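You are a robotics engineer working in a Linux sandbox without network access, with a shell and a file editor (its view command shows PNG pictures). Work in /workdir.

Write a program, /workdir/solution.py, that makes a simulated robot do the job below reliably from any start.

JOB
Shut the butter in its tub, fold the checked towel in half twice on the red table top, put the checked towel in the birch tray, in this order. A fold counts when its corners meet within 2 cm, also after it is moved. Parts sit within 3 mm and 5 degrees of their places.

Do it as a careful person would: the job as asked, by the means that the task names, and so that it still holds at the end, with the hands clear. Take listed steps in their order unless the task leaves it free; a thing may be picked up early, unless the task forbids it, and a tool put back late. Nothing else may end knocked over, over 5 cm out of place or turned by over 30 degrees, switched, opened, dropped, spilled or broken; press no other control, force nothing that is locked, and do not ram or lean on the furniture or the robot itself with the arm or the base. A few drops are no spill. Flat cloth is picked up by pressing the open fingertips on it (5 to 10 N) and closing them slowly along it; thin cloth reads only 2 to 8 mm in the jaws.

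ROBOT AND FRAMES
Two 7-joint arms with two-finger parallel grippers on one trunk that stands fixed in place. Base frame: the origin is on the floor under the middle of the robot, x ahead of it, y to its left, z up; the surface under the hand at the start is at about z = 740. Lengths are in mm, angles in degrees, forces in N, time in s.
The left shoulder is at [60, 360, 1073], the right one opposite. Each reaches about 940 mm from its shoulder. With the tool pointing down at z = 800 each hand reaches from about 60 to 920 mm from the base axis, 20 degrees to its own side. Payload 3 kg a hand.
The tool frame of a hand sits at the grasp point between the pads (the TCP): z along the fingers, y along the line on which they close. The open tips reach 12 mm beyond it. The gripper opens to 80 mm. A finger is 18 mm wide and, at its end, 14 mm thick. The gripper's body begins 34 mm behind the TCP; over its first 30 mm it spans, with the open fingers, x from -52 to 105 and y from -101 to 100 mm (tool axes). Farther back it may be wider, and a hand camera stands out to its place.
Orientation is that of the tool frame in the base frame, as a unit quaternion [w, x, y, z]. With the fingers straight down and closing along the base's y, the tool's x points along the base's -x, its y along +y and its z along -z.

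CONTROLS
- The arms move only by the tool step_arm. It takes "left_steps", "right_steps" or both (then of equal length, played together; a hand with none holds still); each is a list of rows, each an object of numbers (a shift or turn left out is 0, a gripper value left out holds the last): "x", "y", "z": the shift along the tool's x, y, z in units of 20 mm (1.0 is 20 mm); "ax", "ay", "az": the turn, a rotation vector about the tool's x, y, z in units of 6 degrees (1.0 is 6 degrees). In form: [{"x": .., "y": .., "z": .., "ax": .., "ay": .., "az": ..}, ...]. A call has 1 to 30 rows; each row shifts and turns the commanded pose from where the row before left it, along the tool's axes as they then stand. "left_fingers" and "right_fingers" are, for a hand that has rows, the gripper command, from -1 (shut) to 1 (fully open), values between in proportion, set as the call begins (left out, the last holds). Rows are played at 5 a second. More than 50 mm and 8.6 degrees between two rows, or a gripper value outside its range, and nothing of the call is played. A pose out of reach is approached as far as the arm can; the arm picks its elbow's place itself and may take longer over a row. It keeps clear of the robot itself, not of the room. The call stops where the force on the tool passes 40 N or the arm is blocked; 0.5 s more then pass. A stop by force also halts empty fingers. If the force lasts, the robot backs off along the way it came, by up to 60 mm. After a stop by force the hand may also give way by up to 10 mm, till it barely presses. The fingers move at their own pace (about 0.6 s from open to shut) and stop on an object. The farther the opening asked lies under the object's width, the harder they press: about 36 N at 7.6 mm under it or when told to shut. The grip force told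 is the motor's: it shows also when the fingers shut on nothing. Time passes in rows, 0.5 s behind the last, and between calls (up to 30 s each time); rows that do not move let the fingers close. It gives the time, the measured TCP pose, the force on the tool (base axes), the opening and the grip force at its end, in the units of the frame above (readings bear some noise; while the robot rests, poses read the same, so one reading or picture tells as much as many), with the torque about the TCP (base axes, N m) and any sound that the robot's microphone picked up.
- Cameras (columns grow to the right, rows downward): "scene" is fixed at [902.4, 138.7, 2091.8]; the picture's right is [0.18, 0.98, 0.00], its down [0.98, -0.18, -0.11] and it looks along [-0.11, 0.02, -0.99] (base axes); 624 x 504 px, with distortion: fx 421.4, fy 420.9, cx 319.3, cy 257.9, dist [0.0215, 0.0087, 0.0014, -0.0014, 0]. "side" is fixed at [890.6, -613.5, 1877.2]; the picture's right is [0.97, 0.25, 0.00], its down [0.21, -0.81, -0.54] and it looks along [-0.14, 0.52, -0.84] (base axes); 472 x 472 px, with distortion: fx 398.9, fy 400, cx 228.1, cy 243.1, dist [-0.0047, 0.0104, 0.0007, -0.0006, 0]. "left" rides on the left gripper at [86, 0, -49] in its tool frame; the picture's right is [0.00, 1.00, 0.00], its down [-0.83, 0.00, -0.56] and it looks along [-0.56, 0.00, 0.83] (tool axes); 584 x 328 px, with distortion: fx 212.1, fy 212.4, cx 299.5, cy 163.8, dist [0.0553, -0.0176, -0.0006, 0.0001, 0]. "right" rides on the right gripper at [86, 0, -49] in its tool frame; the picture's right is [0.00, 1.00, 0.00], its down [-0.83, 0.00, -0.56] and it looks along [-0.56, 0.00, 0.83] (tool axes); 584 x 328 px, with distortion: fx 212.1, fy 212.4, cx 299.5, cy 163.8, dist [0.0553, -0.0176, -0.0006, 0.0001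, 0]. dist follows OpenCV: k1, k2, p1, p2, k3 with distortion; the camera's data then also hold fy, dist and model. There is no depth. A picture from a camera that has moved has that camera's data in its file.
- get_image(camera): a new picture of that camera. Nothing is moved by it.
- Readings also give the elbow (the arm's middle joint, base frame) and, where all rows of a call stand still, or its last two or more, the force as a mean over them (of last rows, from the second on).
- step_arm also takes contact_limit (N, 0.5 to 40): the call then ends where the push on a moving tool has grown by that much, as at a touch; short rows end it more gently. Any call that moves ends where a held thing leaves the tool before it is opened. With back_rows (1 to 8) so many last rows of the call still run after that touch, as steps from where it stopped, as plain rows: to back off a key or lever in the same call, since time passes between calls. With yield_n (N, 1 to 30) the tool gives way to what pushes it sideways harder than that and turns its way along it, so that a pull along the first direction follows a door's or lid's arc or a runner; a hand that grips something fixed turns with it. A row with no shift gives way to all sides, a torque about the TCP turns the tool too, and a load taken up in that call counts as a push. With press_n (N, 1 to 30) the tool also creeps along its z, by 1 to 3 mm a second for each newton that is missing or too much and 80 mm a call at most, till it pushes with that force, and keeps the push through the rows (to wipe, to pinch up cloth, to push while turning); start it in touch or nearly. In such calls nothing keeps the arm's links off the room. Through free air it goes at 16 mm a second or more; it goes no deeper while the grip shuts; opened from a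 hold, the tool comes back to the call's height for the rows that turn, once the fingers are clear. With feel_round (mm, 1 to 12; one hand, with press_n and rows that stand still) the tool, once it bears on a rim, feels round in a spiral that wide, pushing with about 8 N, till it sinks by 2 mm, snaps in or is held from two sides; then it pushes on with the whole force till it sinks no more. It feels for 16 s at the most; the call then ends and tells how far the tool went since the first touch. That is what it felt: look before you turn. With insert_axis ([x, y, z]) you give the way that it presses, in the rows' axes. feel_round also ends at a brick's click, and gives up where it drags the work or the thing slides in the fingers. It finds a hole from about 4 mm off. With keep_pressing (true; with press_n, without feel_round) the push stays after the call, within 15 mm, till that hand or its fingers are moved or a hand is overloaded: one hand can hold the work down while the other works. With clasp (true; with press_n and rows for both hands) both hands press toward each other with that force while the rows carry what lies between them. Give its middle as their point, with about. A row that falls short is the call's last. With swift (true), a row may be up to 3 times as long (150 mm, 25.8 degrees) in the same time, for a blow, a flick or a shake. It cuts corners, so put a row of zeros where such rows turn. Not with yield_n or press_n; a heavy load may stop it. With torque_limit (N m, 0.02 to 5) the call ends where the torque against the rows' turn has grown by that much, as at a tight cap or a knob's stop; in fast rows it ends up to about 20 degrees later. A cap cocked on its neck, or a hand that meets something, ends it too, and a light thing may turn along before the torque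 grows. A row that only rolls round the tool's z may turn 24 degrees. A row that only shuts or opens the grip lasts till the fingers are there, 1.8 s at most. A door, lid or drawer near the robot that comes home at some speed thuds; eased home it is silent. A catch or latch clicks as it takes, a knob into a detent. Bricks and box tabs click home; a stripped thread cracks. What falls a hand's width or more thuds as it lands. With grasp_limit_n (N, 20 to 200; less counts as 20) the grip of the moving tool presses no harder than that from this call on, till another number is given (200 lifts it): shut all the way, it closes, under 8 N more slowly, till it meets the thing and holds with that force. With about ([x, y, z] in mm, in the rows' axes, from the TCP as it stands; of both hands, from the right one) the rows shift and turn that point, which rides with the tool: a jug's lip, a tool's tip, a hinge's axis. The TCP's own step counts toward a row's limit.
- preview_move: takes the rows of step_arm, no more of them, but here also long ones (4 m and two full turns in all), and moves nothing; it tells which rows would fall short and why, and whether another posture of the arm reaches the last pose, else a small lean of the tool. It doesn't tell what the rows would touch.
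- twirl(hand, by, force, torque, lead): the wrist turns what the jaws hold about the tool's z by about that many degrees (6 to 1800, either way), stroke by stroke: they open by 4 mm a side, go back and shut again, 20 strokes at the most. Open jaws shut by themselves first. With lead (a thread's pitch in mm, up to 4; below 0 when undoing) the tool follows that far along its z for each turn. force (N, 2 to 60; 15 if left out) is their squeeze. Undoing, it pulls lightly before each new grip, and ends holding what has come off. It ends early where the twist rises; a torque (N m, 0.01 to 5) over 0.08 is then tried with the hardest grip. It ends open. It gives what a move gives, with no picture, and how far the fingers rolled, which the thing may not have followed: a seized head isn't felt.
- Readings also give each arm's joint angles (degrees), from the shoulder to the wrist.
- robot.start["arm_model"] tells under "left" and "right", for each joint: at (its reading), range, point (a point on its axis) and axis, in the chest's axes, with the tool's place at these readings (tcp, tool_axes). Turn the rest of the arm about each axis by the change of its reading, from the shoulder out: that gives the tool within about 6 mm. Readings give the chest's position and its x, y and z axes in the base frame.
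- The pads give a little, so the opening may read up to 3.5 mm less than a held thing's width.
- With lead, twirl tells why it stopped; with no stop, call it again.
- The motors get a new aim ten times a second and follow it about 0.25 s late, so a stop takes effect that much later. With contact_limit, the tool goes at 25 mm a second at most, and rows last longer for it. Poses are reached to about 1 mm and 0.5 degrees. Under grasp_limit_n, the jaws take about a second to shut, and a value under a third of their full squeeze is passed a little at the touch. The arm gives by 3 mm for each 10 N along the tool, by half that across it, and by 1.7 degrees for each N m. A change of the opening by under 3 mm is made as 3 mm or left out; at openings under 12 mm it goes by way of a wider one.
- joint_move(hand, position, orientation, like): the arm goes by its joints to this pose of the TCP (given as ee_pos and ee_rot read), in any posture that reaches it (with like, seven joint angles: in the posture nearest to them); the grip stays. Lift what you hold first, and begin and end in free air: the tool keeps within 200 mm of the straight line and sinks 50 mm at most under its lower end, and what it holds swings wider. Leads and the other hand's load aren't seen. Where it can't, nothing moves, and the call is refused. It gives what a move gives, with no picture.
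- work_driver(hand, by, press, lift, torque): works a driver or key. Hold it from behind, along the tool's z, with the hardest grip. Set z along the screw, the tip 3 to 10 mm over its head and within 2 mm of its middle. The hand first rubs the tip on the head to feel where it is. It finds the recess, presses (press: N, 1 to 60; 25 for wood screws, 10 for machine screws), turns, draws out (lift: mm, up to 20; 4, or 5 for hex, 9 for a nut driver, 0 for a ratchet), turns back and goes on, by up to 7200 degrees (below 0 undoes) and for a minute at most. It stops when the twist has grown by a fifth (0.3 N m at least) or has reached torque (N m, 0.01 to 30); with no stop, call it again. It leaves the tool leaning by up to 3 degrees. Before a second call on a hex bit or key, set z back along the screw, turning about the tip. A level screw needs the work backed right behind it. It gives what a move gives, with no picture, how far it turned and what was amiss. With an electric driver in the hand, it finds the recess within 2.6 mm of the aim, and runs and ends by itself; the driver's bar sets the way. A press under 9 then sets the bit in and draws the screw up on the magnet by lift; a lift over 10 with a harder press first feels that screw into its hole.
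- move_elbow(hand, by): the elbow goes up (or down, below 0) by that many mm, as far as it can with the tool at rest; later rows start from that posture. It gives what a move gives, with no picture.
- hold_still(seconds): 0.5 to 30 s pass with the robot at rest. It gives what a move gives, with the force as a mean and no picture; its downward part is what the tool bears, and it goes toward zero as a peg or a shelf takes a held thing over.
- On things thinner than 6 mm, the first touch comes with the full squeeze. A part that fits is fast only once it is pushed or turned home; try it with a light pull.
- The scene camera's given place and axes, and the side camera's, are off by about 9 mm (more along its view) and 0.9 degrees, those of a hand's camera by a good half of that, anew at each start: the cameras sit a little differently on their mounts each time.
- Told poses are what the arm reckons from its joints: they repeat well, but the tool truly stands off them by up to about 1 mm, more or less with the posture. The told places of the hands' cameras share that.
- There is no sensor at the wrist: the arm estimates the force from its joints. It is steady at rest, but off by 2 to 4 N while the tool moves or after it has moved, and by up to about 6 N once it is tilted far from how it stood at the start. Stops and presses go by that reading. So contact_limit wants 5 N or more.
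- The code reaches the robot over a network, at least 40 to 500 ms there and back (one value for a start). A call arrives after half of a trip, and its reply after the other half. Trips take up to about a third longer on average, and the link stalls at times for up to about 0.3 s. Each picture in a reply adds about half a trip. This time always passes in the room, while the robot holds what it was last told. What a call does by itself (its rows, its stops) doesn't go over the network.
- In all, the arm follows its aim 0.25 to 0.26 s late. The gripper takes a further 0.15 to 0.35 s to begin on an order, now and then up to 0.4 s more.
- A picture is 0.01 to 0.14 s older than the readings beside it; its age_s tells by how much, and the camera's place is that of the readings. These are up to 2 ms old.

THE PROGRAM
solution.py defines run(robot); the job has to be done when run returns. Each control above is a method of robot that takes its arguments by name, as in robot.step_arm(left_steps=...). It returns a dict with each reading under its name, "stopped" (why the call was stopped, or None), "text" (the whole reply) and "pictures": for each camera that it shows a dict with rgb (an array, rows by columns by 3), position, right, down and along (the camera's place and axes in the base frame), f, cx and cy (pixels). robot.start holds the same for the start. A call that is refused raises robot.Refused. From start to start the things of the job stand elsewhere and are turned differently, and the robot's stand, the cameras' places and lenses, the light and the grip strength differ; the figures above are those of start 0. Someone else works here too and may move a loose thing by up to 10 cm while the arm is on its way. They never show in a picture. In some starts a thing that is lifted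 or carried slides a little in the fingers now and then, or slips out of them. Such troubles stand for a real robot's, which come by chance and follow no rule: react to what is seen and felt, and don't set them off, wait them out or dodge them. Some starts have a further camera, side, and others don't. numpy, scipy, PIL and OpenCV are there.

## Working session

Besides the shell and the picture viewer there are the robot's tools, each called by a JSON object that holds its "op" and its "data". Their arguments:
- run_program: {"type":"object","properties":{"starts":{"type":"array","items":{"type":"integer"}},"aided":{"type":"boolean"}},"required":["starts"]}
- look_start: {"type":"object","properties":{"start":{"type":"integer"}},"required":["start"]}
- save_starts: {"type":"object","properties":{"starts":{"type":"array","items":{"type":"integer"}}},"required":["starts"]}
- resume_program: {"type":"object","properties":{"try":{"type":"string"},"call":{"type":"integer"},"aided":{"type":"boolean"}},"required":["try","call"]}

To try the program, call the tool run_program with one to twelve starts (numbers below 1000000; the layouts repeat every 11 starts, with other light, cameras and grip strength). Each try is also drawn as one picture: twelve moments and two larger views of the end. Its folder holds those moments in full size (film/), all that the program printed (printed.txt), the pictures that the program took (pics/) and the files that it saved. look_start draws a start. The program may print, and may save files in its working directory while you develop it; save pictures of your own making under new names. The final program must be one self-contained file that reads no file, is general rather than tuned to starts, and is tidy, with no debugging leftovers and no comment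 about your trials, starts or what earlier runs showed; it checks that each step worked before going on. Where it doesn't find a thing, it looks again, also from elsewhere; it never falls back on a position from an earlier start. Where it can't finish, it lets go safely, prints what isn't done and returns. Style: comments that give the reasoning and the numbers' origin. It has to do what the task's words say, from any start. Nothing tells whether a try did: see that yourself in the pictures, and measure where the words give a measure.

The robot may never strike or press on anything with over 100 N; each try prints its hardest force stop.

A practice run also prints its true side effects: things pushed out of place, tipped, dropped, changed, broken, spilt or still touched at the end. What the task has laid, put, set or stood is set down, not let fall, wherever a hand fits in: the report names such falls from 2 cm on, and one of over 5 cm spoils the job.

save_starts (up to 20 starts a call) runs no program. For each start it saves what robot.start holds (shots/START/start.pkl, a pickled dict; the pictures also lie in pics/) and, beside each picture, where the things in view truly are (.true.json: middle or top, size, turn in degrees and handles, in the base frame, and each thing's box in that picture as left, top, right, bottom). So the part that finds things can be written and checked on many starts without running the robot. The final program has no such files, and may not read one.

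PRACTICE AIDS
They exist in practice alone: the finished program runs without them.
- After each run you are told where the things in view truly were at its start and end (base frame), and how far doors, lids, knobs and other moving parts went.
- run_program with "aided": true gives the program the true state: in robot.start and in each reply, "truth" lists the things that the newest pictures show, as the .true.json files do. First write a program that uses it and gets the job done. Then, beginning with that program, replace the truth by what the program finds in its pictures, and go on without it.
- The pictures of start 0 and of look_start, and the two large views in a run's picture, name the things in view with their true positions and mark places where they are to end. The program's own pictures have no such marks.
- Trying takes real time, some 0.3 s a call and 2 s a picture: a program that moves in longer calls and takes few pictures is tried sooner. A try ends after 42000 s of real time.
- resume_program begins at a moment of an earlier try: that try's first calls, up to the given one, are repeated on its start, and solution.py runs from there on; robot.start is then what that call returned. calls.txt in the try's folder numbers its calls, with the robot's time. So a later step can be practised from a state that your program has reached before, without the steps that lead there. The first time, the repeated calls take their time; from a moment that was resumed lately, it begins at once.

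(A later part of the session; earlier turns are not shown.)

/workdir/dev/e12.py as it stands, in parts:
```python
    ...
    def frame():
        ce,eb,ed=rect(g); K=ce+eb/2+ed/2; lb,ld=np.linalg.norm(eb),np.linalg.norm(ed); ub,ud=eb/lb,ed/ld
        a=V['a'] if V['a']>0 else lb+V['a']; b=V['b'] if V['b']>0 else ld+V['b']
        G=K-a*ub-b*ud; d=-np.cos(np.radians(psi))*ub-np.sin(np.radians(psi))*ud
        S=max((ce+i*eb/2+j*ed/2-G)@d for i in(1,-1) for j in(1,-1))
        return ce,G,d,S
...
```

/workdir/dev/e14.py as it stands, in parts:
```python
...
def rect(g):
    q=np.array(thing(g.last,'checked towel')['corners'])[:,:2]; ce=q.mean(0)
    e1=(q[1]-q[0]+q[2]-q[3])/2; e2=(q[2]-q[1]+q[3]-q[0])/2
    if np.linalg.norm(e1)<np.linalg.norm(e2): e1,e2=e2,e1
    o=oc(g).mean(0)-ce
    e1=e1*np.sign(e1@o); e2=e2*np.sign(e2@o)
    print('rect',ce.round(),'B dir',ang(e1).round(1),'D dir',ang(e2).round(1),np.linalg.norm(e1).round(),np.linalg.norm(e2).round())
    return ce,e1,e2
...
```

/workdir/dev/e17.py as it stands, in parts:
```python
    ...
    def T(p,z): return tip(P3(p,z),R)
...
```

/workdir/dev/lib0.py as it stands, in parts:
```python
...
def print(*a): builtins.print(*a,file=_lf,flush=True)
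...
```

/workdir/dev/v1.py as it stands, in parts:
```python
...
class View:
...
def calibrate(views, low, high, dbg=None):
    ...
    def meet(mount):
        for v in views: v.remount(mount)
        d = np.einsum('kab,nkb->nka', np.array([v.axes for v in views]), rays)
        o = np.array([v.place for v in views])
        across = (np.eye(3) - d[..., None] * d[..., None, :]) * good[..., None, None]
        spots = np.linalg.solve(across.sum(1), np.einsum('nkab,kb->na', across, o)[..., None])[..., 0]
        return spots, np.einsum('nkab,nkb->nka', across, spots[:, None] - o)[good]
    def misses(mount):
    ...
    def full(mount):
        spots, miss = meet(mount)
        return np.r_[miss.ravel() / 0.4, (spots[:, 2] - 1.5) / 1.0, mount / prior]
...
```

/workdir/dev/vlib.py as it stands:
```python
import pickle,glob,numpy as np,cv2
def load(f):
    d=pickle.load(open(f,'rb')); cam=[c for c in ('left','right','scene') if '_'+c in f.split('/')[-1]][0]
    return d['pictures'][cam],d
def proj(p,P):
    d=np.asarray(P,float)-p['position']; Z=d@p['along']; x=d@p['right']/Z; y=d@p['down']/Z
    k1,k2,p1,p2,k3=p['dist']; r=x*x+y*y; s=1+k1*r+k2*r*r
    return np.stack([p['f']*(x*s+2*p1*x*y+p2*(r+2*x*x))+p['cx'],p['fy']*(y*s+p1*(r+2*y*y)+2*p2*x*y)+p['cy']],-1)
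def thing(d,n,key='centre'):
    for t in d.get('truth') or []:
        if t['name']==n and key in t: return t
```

View /workdir/dev/m.png

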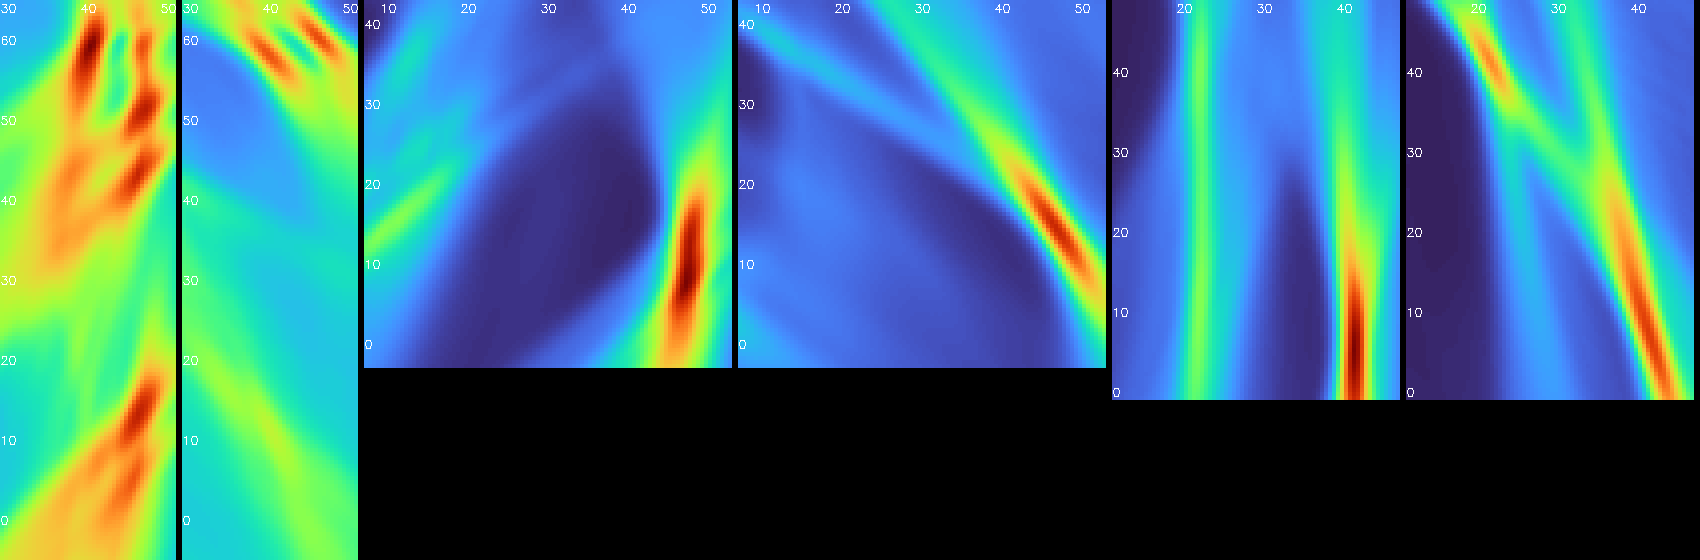

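```bash
cd /workdir; cat > dev/p1.py <<'E'
"""Shut the butter in its tub, fold the checked towel twice and lay it in the birch tray.

Lengths are in mm and angles in degrees. Once the table is measured, all places are in its
frame: x runs away from the robot from the near edge, y to the left, z up from the top.
A hand's pose is (place of the fingertips, tool axes).

The towel is never pinched off the top, because a pinch lifts only the upper layers of a
folded one. It is slid till a strip stands over the near edge, and taken there by its faces.
"""
from collections import namedtuple

import cv2
import numpy as np
from scipy.optimize import least_squares
from scipy.spatial.transform import Rotation

# The robot, from its description.
HANDS = ('left', 'right')
SIDE = {'left': 1, 'right': -1}
TABLE_HEIGHT = 740.0
TIP = 12.0                                  # the fingertips lie this far beyond the TCP
CAMERA = np.array([86.0, 0.0, -49.0 - TIP])  # a hand's camera, from its fingertips
SHOULDER = np.array([60.0, 360.0, 1073.0])
MOUNT_PLAY = np.array([5, 5, 5, 0.5, 0.5, 0.5])  # how far off a hand camera sits, mm and degrees
DOWN = np.diag([-1.0, 1.0, -1.0])           # fingers down, camera on the robot's side
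UP = np.array([0.0, 0.0, 1.0])

# The things, measured in pictures. A round thing is known by the circles that show as edges:
# (radius, height over its foot, half, step). The half is the one turned to the camera, the
# other one, or both; the step says whether the brighter side lies inside or outside, and
# PLAIN that no edge may show there. `face` is (radius, height) of a ring of its own colour.
NEAR, FAR, BOTH = 1, -1, 0
INSIDE, OUTSIDE, PLAIN = 1, -1, 0
Shape = namedtuple('Shape', 'name colour face circles')
HOOPS = [(47.5, 52, NEAR, INSIDE), (47.5, 44, NEAR, OUTSIDE),
         (47.2, 14, NEAR, INSIDE), (47.0, 6, NEAR, OUTSIDE)]
TUB = Shape('tub', 'wood', (44, 60), [(41, 60, BOTH, OUTSIDE), (47, 60, FAR, INSIDE)] + HOOPS)
TUB_WALL = Shape('tub', 'wood', None, HOOPS)
LID = Shape('lid', 'wood', (36, 15),
            [(48, 8, NEAR, INSIDE), (47.7, 15, FAR, INSIDE), (39, 15, BOTH, PLAIN)])
BUTTER = Shape('butter', 'butter', (13, 36), [(21.7, 35.5, FAR, INSIDE), (22.5, 0.5, NEAR, INSIDE)])
BUTTER_WIDTH, BUTTER_HEIGHT = 45.0, 36.0
TUB_RADIUS, TUB_HEIGHT, TUB_FLOOR = 47.0, 60.0, 12.0
LID_DISC, LID_HEIGHT, LID_PLUG, KNOB_WIDTH = 15.0, 38.0, 7.0, 27.0
TRAY_SIZE, TRAY_RIM, TRAY_FLOOR, TRAY_WALL = np.array([305.0, 235.0]), 28.0, 5.0, 6.5

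Round = namedtuple('Round', 'foot axis score')
Rect = namedtuple('Rect', 'centre angle size')  # size: along the angle, and across it


class Setback(Exception):
    """A step went wrong, and may be tried again after a new look."""


class Failed(Exception):
    """The job can't be finished."""


# ---------------------------------------------------------------------------- geometry

def unit(vector):
    return vector / (np.linalg.norm(vector, axis=-1, keepdims=True) + 1e-12)


def wrap(angle, period=360.0):
    return (angle + period / 2) % period - period / 2


def bearing(vector):
    return float(np.degrees(np.arctan2(vector[1], vector[0])))


def toward(angle):
    return np.array([np.cos(np.radians(angle)), np.sin(np.radians(angle))])


def at(place, z):
    return np.array([place[0], place[1], z], float)


def turn(axis, angle):
    return Rotation.from_euler(axis, angle, degrees=True).as_matrix()


def swing(tilt):
    """The turn by two angles about the level axes x and y."""
    return Rotation.from_rotvec(np.radians([tilt[0], tilt[1], 0.0])).as_matrix()


def facing(yaw=0.0, lean=0.0, heading=0.0, roll=0.0):
    """Tool axes: fingers down and turned by yaw, then their tips swung out along heading."""
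    return turn('z', heading) @ turn('y', -lean) @ turn('x', roll) @ turn('z', yaw - heading) @ DOWN


def slope(axis):
    return float(np.degrees(np.arccos(np.clip(axis[2], -1, 1))))


def grid(low, high, step, z):
    x, y = np.meshgrid(np.arange(low[0], high[0], step), np.arange(low[1], high[1], step),
                       indexing='ij')
    return np.stack([x, y, np.full_like(x, z)], -1)


def rect_axes(rect):
    return np.array([toward(rect.angle), toward(rect.angle + 90)])


def corners(rect):
    signs = np.array([[1, 1], [-1, 1], [-1, -1], [1, -1]])
    return rect.centre + (signs * rect.size / 2) @ rect_axes(rect)


def aligned(rect, angle):
    """The same rectangle, told along the side that lies nearest to angle."""
    quarters = round(wrap(angle - rect.angle) / 90)
    return Rect(rect.centre, angle + wrap(rect.angle - angle, 90),
                rect.size[::-1] if quarters % 2 else rect.size)


def grown(mask, pixels):
    """The mask widened by so many pixels, or narrowed if that is below 0."""
    disc = cv2.getStructuringElement(cv2.MORPH_ELLIPSE, (2 * abs(pixels) + 1,) * 2)
    change = cv2.dilate if pixels > 0 else cv2.erode
    return change(mask.astype(np.uint8), disc, borderValue=0) > 0


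def best_blob(mask, weight):
    """The connected part of the mask that holds the most weight; empty if none holds any."""
    count, labels = cv2.connectedComponents(mask.astype(np.uint8))
    sums = np.bincount(labels.ravel(), (weight * mask).ravel(), count)
    return (labels == sums.argmax()) & mask & (sums.max() > 0)


# ---------------------------------------------------------------------------- pictures

class View:
    """A hand camera's picture, with its colours sorted and its place in the table's frame."""

    def __init__(self, picture, frame, mount, hand_pose, opening):
        origin, axes = frame
        camera_axes = np.column_stack([picture[key] for key in ('right', 'down', 'along')])
        self.told = (np.asarray(picture['position']) - origin) @ axes, axes.T @ camera_axes
        self.focal = np.array([picture['f'], picture.get('fy', picture['f'])])
        self.middle = np.array([picture['cx'], picture['cy']])
        self.distortion = picture.get('dist', np.zeros(5))
        self.remount(np.zeros(6) if mount is None else mount)
        self._sort_colours(picture['rgb'].astype(np.float32))
        self.free = np.zeros(picture['rgb'].shape[:2], np.float32)
        self.free[2:-2, 2:-2] = 1
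        # Till the camera's mount is known, the fingers may show 10 mm off their told place.
        self._hide_fingers(hand_pose, opening, 12.0 if mount is None else 2.5)

    def remount(self, mount):
        place, axes = self.told
        self.place = place + axes @ mount[:3]
        self.axes = axes @ Rotation.from_rotvec(np.radians(mount[3:])).as_matrix()

    def _sort_colours(self, rgb):
        # Log ratios (green to red, blue to green) don't change in shadow. They are about
        # (-0.52, -0.10) for the table, (-0.27, -0.44) for wood, (-0.10, -0.52) for butter,
        # (-0.05, -0.08) for the towel's white and (0.13, 0.26) for its blue. The table,
        # which is always in view, serves to take the camera's colour cast out.
        logs = np.log(cv2.GaussianBlur(rgb, (0, 0), 0.7) + 4)
        green, blue = logs[..., 1] - logs[..., 0], logs[..., 2] - logs[..., 1]
        reddish = (np.abs(green + 0.53) < 0.16) & (np.abs(blue + 0.08) < 0.18)
        if reddish.mean() > 0.03:
            green = green - np.median(green[reddish]) - 0.52
            blue = blue - np.median(blue[reddish]) - 0.10

        def over(value, limit, width=0.12):
            return np.clip((value - limit) / width + 0.5, 0, 1)

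        self.layers = {
            'table': over(-green, 0.34) * over(green, -0.8) * over(blue, -0.27),
            'cloth': over(green, -0.27) * over(blue, -0.27),
            'blue': over(blue, 0.1) * over(green, -0.02),
            'wood': over(green, -0.45) * over(-green, 0.12) * over(-blue, 0.27),
            'butter': over(green, -0.185) * over(-blue, 0.32),
            'checks': rgb[..., 0],
            'shade': logs[..., 1]}

    def _hide_fingers(self, hand_pose, opening, margin):
        # Each finger is a pad 18 by 14 mm, on a shank that runs back and outward.
        tip, axes = hand_pose
        pad = [(-margin, margin), (14 + margin, margin), (-margin, -24), (18 + margin, -24)]
        shank = [(-margin, -12), (14 + margin, -4), (8 - margin, -60), (62 + margin, -46)]
        for side in (1, -1):
            for part in (pad, shank):
                self.hide(np.array([tip + axes @ [x, side * (opening / 2 + y), z]
                                    for y, z in part for x in (-9 - margin, 9 + margin)]))

    def hide(self, points):
        """Leave out what lies behind the convex body that the points span."""
        outline = cv2.convexHull(np.round(self.pixels(points)).astype(np.int32))
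        cv2.fillConvexPoly(self.free, outline, 0)

    def pixels(self, points):
        x, y, depth = np.moveaxis((points - self.place) @ self.axes, -1, 0)
        depth = np.maximum(depth, 1e-3)
        # The lens model folds back far outside the picture, so rays are cut off just outside.
        x, y = np.clip(x / depth, -1.7, 1.7), np.clip(y / depth, -1.1, 1.1)
        k1, k2, p1, p2, k3 = self.distortion
        r = x * x + y * y
        gain = 1 + r * (k1 + r * (k2 + r * k3))
        return self.middle + self.focal * np.stack(
            [x * gain + 2 * p1 * x * y + p2 * (r + 2 * x * x),
             y * gain + p1 * (r + 2 * y * y) + 2 * p2 * x * y], -1)

    def sample(self, points, *names):
        """Where the points (rows by columns by 3) can be seen, and the named layers there."""
        pixels = self.pixels(points).astype(np.float32)
        free, *values = [cv2.remap(layer, pixels, None, cv2.INTER_LINEAR)
                         for layer in [self.free] + [self.layers[name] for name in names]]
        return [free > 0.99] + values


def merged(views, points, *names):
    """Masks over a grid of points, each point taken from the camera most nearly above it."""
    nearest = np.full(points.shape[:2], np.inf)
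    masks = np.zeros((len(names),) + nearest.shape, bool)
    for view in views:
        free, *values = view.sample(points, *names)
        slant = np.linalg.norm(points[..., :2] - view.place[:2], axis=-1) / view.place[2]
        better = free & (slant < nearest)
        nearest[better] = slant[better]
        masks[:, better] = np.array(values)[:, better] > 0.5
    return masks


# ---------------------------------------------------------------------------- calibration

def calibrate(views, towel):
    """The error of one camera's mount, from views of the open towel at several yaws.

    With the right mount all views put each check in the same place. The checks repeat, so
    the towel's outline is brought to agree first, and the checks only after that.
    """
    low, high = corners(towel).min(0) - 40, corners(towel).max(0) + 40
    mount = _agree_on_outline(views, grid(low, high, 5.0, 1.0))
    for view in views:
        view.remount(mount)
    rays, known = _match_checks(views, grid(low, high, 1.0, 1.0))
    if len(rays) < 30:
        raise Setback('too little of the towel shows to adjust the cameras')

    def misfit(trial):
        for view in views:
            view.remount(trial)
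        places = np.array([view.place for view in views])
        lines = np.einsum('kab,nkb->nka', np.array([view.axes for view in views]), rays)
        across = (np.eye(3) - lines[..., None] * lines[..., None, :]) * known[..., None, None]
        spots = np.linalg.solve(across.sum(1), np.einsum('nkab,kb->na', across, places)[..., None])
        misses = np.einsum('nkab,nkb->nka', across, spots[:, None, :, 0] - places)[known]
        # Rays meet within some 0.4 mm. Flat cloth lies 1.5 mm high; creases drop out as outliers.
        return np.r_[misses.ravel() / 0.4, spots[:, 2, 0] - 1.5, trial / MOUNT_PLAY]

    mount = least_squares(misfit, mount, loss='cauchy', x_scale=MOUNT_PLAY).x
    if np.median(np.abs(misfit(mount))) > 1:
        raise Setback('the views of the towel disagree')
    return mount


def _agree_on_outline(views, points):
    seen = np.array([grown(view.sample(points)[0], -4) for view in views])

    def misfit(trial):
        for view in views:
            view.remount(trial)
        maps = seen * [cv2.GaussianBlur(view.sample(points, 'cloth')[1], (0, 0), 1.5)
                       for view in views]
        mean = maps.sum(0) / np.maximum(seen.sum(0), 1)
        return np.r_[(maps - mean)[seen], 0.3 * trial / MOUNT_PLAY]

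    mount = np.zeros(6)
    for _ in range(6):
        slopes = np.column_stack([(misfit(mount + 0.2 * step) - misfit(mount - 0.2 * step)) / 0.4
                                  for step in np.diag(MOUNT_PLAY)])
        mount = mount - MOUNT_PLAY * np.linalg.lstsq(slopes, misfit(mount), rcond=None)[0]
    return mount


def _match_checks(views, points):
    """Rays (in camera axes) to spots of the pattern that three or more views show."""
    half, reach = 20, 7  # a patch spans one 35 mm check; the search stays within a quarter
    plans = [view.sample(points, 'checks') for view in views]
    window = np.ones((2 * (half + reach) + 1,) * 2, np.uint8)
    seen = [cv2.erode(free.astype(np.uint8), window, borderValue=0) for free, _ in plans]

    def cut(k, i, j, size):
        return plans[k][1][i - size:i + size + 1, j - size:j + size + 1]

    def peak(before, top, after):
        return (before - after) / (2 * (before - 2 * top + after) - 1e-9)

    rays, known = [], []
    for i in range(40, points.shape[0] - 39, half):
        for j in range(40, points.shape[1] - 39, half):
            showing = sorted((k for k in range(len(views)) if seen[k][i, j]),
                             key=lambda k: np.linalg.norm(views[k].place - points[i, j]))
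            found = {}
            for k in showing:
                fit = cv2.matchTemplate(cut(k, i, j, half + reach), cut(showing[0], i, j, half),
                                        cv2.TM_CCOEFF_NORMED)
                a, b = np.unravel_index(fit.argmax(), fit.shape)
                if fit[a, b] > 0.85 and 0 < a < 2 * reach and 0 < b < 2 * reach:
                    shift = [a + peak(*fit[a - 1:a + 2, b]), b + peak(*fit[a, b - 1:b + 2]), reach]
                    found[k] = unit(points[i, j] + shift - reach - views[k].place) @ views[k].axes
            if len(found) >= 3:
                rays.append([found.get(k, UP) for k in range(len(views))])
                known.append([k in found for k in range(len(views))])
    return np.array(rays), np.array(known)


# ---------------------------------------------------------------------------- round things

def rings(tilts, count):
    """For each tilt the thing's axis, and count directions round that axis."""
    turns = Rotation.from_rotvec(np.radians(np.c_[tilts, np.zeros(len(tilts))])).as_matrix()
    angles = np.linspace(0, 2 * np.pi, count, endpoint=False)
    spokes = np.c_[np.cos(angles), np.sin(angles), np.zeros(count)]
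    return turns[:, None, :, 2], np.einsum('nab,kb->nka', turns, spokes)


def edge_score(views, shape, poses, blur, count):
    """How well the shape's circles lie on edges: up to 1, for rows of (x, y, z, two tilts)."""
    axis, spokes = rings(poses[:, 3:], count)
    # Wood is told from its ground by brightness, butter from its wooden board by colour.
    layer, contrast = ('shade', 0.45) if shape.colour == 'wood' else ('butter', 0.8)
    total, seen, due, flaws = np.zeros((4, len(poses)))
    for view in views:
        for radius, height, half, step in shape.circles:
            points = poses[:, None, :3] + axis * height + spokes * radius
            sight = view.place - points
            shown = half * (spokes * sight).sum(-1) >= 0
            pixel = np.linalg.norm(sight, axis=-1, keepdims=True) / view.focal[0]
            span = spokes * (5.0 if step == PLAIN else np.maximum(1.3 * pixel, blur))
            free_in, inner = view.sample(points - span, layer)
            free_out, outer = view.sample(points + span, layer)
            free = shown & free_in & free_out
            edge = np.tanh((inner - outer) / contrast) * free
            if step == PLAIN:
                flaws += np.abs(edge).sum(1)
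            else:
                total += step * edge.sum(1)
                seen += free.sum(1)
                due += shown.sum(1)
    # A thing may be half hidden, but a short piece of a curve proves nothing.
    return (total - flaws) / np.maximum(seen, np.maximum(0.55 * due, 0.3 * count * len(views)))


def fit_round(views, shape, foot, free=2, axis=UP, step=2.0):
    """The best pose near the given one; free is 2 (x, y), 3 (and z) or 5 (and the tilts)."""
    pose = np.r_[foot, unit(np.cross(UP, axis))[:2] * slope(axis)]
    # Height and place trade off along the line of sight, so height is varied along that line.
    moves = np.diag([1, 1, 1, 1.5, 1.5])
    moves[2, :3] = 1.5 * unit(views[0].place - foot)
    lattice = np.array(np.meshgrid(*[(0, -1, 1)] * free)).reshape(free, -1).T @ moves[:free]
    while step > 0.2:
        for _ in range(12):
            scores = edge_score(views, shape, pose + step * lattice, step, 60)
            pose = pose + step * lattice[scores.argmax()]
            if scores.argmax() == 0:
                break
        step /= 2
    return Round(pose[:3], swing(pose[3:])[:, 2], float(scores.max()))


def find_round(views, shape, low, high, heights=(0.0,), free=2):
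    """The best match for the shape between two corners on the table, or None."""
    found = []
    for z in heights:
        feet = grid(low, high, 2.5, z)
        if shape.face:
            radius, height = shape.face
            spokes = rings(np.zeros((1, 2)), 8)[1][0]
            votes = sum(merged(views, feet + spoke * radius + UP * height, shape.colour)[0]
                        .astype(int) for spoke in spokes)
            feet = feet[votes >= 4]
        poses = np.pad(feet.reshape(-1, 3), ((0, 0), (0, 2)))
        if not len(poses):
            continue
        scores = np.concatenate([edge_score(views, shape, part, 2.0, 24)
                                 for part in np.array_split(poses, len(poses) // 8000 + 1)])
        for _ in range(2):
            foot = poses[scores.argmax(), :3]
            found.append(fit_round(views, shape, foot, free))
            scores[np.linalg.norm(poses[:, :3] - foot, axis=1) < 15] = -1
    return max(found, key=lambda thing: thing.score, default=None)
E
cat > dev/tl.py <<'E'
import sys,time; sys.path.insert(0,'dev')
from vlib import *
exec(open('dev/p1.py').read())
np.set_printoptions(precision=1,suppress=True,linewidth=200)
FR=(np.array([515.,0,740]),np.eye(3))
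def mk(f,mount=None,FR=FR):
    p,d=load(f); h='left' if '_left' in f else 'right'; r=d['reading']; q=r[h+'_ee_rot']; R=Rotation.from_quat([*q[1:],q[0]]).as_matrix()
    v=View(p,FR,mount,(np.array(r[h+'_ee_pos'])+R[:,2]*12-FR[0],R),r[h+'_grip_width']); v.rgb=p['rgb']; v.tip=np.array(r[h+'_ee_pos'])+R[:,2]*12-FR[0]; v.R=R
    return v,d
def tfoot(d,n):
    t=thing(d,n)
    return None if t is None else np.array([*t['centre'][:2],t['foot_top_z'][0]])-FR[0]
E
cat > dev/t3.py <<'E'
exec(open('dev/tl.py').read())
out={}
for d in sorted(glob.glob('runs/015_*')):
    for h in ('left','right'):
        vs=[mk(f)[0] for f in sorted(glob.glob(d+f'/snap*_{h}_c.pkl'))]
        out[d[-2:],h]=calibrate(vs,Rect(np.array([265.,-5]),0,np.array([305.,455])))
pickle.dump(out,open('dev/mounts.pkl','wb'))
ims=[]
for s in ('20','27','25'):
  for f,m in ((f'runs/015_start{s}/snap005_left_c.pkl',None),(f'runs/015_start{s}/snap013_left_b.pkl',out[s,'left']),(f'runs/015_start{s}/snap020_left_hl.pkl',out[s,'left'])):
    v,d=mk(f,m); L=v.layers; im=v.rgb[...,::-1].copy(); im[v.free<1]=im[v.free<1]//2+np.array([0,90,0],np.uint8)
    c=L['table'][...,None]*[0,0,160]+L['cloth'][...,None]*[120,120,120]+L['blue'][...,None]*[130,0,0]+L['wood'][...,None]*[0,90,130]+L['butter'][...,None]*[0,255,120]
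    ims.append(np.vstack([im,np.clip(c,0,255).astype(np.uint8)])[::1,::1])
cv2.imwrite('dev/m.png',cv2.resize(np.vstack([np.hstack(ims[k:k+3]) for k in range(0,6,3)]),None,fx=.8,fy=.8,interpolation=cv2.INTER_AREA))
E
python dev/t3.py; cat > dev/t4.py <<'E'
exec(open('dev/tl.py').read())
M=pickle.load(open('dev/mounts.pkl','rb'))
cases=[('butter o',BUTTER,'fluted butter pat','_o',None,2),('butter b',BUTTER,'fluted butter pat','_b',130,2),('butter b3',BUTTER,'fluted butter pat','_b',130,3),('butter bt',BUTTER,'fluted butter pat','_bt',60,2),('lid o',LID,'butter tub lid','_o',None,2),('lid l',LID,'butter tub lid','_l',130,2),('lid l3',LID,'butter tub lid','_l',130,3),('lid l5',LID,'butter tub lid','_l',130,5),('lid e5',LID,'butter tub lid','_e',30,5),
 ('tub o',TUB,'butter tub','_o',None,2),('tub t',TUB,'butter tub','_t',130,2),('tub bt',TUB,'butter tub','_bt',130,2),('wall e',TUB_WALL,'butter tub','_e',30,2),('wall tl',TUB_WALL,'butter tub','_tl',30,2),('lid hl3',LID,'butter tub lid','_hl',10,3),('lid hl5',LID,'butter tub lid','_hl',10,5),('butter hb',BUTTER,'fluted butter pat','_hb',10,2)]
for name,sh,n,tag,rad,free in cases:
    E=[];S=[];T=[];t0=time.process_time(); bad=[]
    for f in sorted(glob.glob(f'runs/01[56]_*/snap*_left{tag}.pkl')):
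        s=f.split('/')[1][-2:]
        if (s,'left') not in M: continue
        v,d=mk(f,M[s,'left']); c=tfoot(d,n)
        if c is None or thing(d,n)['tilt']>2: continue
        lo,hi=((0,-500),(610,500)) if rad is None else (c[:2]-rad+0.7,c[:2]+rad)
        r=find_round([v],sh,lo,hi,(c[2],),free)
        if r is None or np.linalg.norm(r.foot-c)>5: bad.append((f[5:24],None if r is None else (r.foot-c,round(r.score,2)))); continue
        E.append(r.foot-c);S.append(r.score);T.append(slope(r.axis))
    E=np.array(E); print(name,len(E),'mean',E.mean(0),'sd',E.std(0),'max',np.abs(E).max(0),'score %.2f %.2f'%(min(S),np.median(S)),'tilt %.1f'%max(T),'t %.2f'%((time.process_time()-t0)/len(E)),bad)
E
python dev/t4.py
```

```text
butter o 21 mean [0.1 0.4 0. ] sd [1.2 1.  0. ] max [2.5 3.2 0. ] score 0.50 0.68 tilt 0.0 t 0.13 []
butter b 24 mean [-1.6  0.1  0. ] sd [1.4 0.8 0. ] max [3.8 1.7 0. ] score 0.25 0.36 tilt 0.0 t 0.03 []
butter b3 20 mean [-1.2 -0.  -0.4] sd [2.2 0.7 1.6] max [4.4 1.3 4.8] score 0.29 0.36 tilt 0.0 t 0.07 [('016_start12/snap001', (array([ 3. , -0.8, -4.3]), 0.39)), ('016_start27/snap003', (array([  7.5,   0.6, -11.2]), 0.36)), ('016_start28/snap003', (array([ 4.8,  0.5, -6.4]), 0.3)), ('016_start34/snap003', (array([ 3.2, -0.9, -4.6]), 0.36))]
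butter bt 21 mean [-0.7 -0.   0. ] sd [1.2 1.4 0. ] max [2.6 3.6 0. ] score 0.13 0.30 tilt 0.0 t 0.03 []
lid o 21 mean [ 0.7 -0.   0. ] sd [1.4 1.2 0. ] max [3.8 2.  0. ] score 0.81 0.87 tilt 0.0 t 0.21 []
lid l 27 mean [ 0.1 -0.1  0. ] sd [1. 1. 0.] max [1.8 1.7 0. ] score 0.75 0.84 tilt 0.0 t 0.06 []
lid l3 27 mean [-0.2 -0.2  0.6] sd [0.9 1.  0.7] max [1.7 1.7 2.4] score 0.75 0.84 tilt 0.0 t 0.07 []
lid l5 27 mean [-0.3 -0.2  0.7] sd [0.9 1.  0.7] max [1.6 1.7 2.4] score 0.75 0.85 tilt 2.3 t 0.23 []
lid e5 15 mean [-0.3 -0.1  0.1] sd [0.9 1.  0.9] max [1.9 2.2 2.7] score 0.63 0.74 tilt 4.3 t 0.21 [('015_start21/snap022', None), ('015_start24/snap022', None), ('015_start30/snap022', None), ('016_start12/snap008', None)]
tub o 21 mean [-0.2  0.2  0. ] sd [1.6 1.2 0. ] max [3.5 2.8 0. ] score 0.58 0.67 tilt 0.0 t 0.18 []
tub t 32 mean [-0.5  0.3  0. ] sd [1.  0.9 0. ] max [2.6 2.2 0. ] score 0.41 0.52 tilt 0.0 t 0.12 [('016_start22/snap003', (array([11.2, 20.9,  0. ]), 0.15))]
tub bt 21 mean [-0.3  0.2  0. ] sd [0.9 0.8 0. ] max [2.3 1.9 0. ] score 0.51 0.56 tilt 0.0 t 0.08 []
wall e 19 mean [-0.2 -0.1  0. ] sd [1.  0.9 0. ] max [1.8 1.7 0. ] score 0.22 0.31 tilt 0.0 t 0.06 [('016_start24/snap010', (array([7.7, 2.9, 0. ]), 0.19)), ('016_start25/snap008', (array([-6.3,  0.2,  0. ]), 0.1))]
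wall tl 14 mean [0.1 0.1 0. ] sd [1.  0.8 0. ] max [2.3 1.6 0. ] score 0.20 0.30 tilt 0.0 t 0.08 [('015_start20/snap021', (array([16.2, -2.6,  0. ]), 0.1)), ('015_start22/snap021', (array([18.7, -1.1,  0. ]), 0.14)), ('015_start27/snap021', (array([18.4,  1.9,  0. ]), 0.11)), ('016_start21/snap009', (array([13.7, -0.6,  0. ]), 0.33)), ('016_start22/snap011', (array([17.9,  9.7,  0. ]), 0.06)), ('016_start24/snap009', (array([12.7,  1.7,  0. ]), 0.36)), ('016_start25/snap007', (array([13.2,  2.4,  0. ]), 0.2)), ('016_start27/snap009', (array([11.2,  1.4,  0. ]), 0.26))]
lid hl3 23 mean [0.1 0.2 0.1] sd [1.2 1.1 1.5] max [2.9 2.3 3.3] score 0.16 0.35 tilt 0.0 t 0.07 [('015_start25/snap020', (array([ 3.4, -0.9, -5.2]), 0.09)), ('015_start28/snap020', (array([ 3.9,  2.9, -2.6]), 0.11)), ('015_start29/snap020', (array([  4.2,   0.5, -11.8]), 0.05)), ('016_start25/snap006', (array([ 4. ,  0.1, -4.7]), 0.15))]
lid hl5 23 mean [-0.2  0.2  0.8] sd [1.3 1.4 1.9] max [2.7 3.  3.7] score 0.12 0.40 tilt 8.9 t 0.27 [('015_start27/snap020', (array([ 0.1,  4. , -5.5]), 0.25)), ('015_start28/snap020', (array([ 6.2,  5.3, -7.2]), 0.18)), ('015_start34/snap020', (array([ 5.6,  2. , -3.5]), 0.22)), ('016_start28/snap008', (array([ 8.2,  4.7, -4. ]), 0.19))]
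butter hb 16 mean [-2.3 -0.8  0. ] sd [2.1 2.2 0. ] max [4.5 4.6 0. ] score 0.11 0.16 tilt 0.0 t 0.03 [('015_start12/snap014', (array([-0. , -6.1,  0. ]), 0.15)), ('015_start21/snap014', (array([ 4.7, -2.3,  0. ]), 0.26)), ('015_start25/snap014', (array([ 1. , -5.6,  0. ]), 0.16)), ('015_start26/snap014', (array([-6. ,  1.4,  0. ]), 0.14)), ('015_start29/snap014', (array([-5.3, -0.3,  0. ]), 0.13)), ('015_start30/snap014', (array([-2. , -5.1,  0. ]), 0.12)), ('016_start30/snap002', (array([-6. , -1.1,  0. ]), 0.17)), ('016_start34/snap004', (array([-1.5, -5.6,  0. ]), 0.16))]
```

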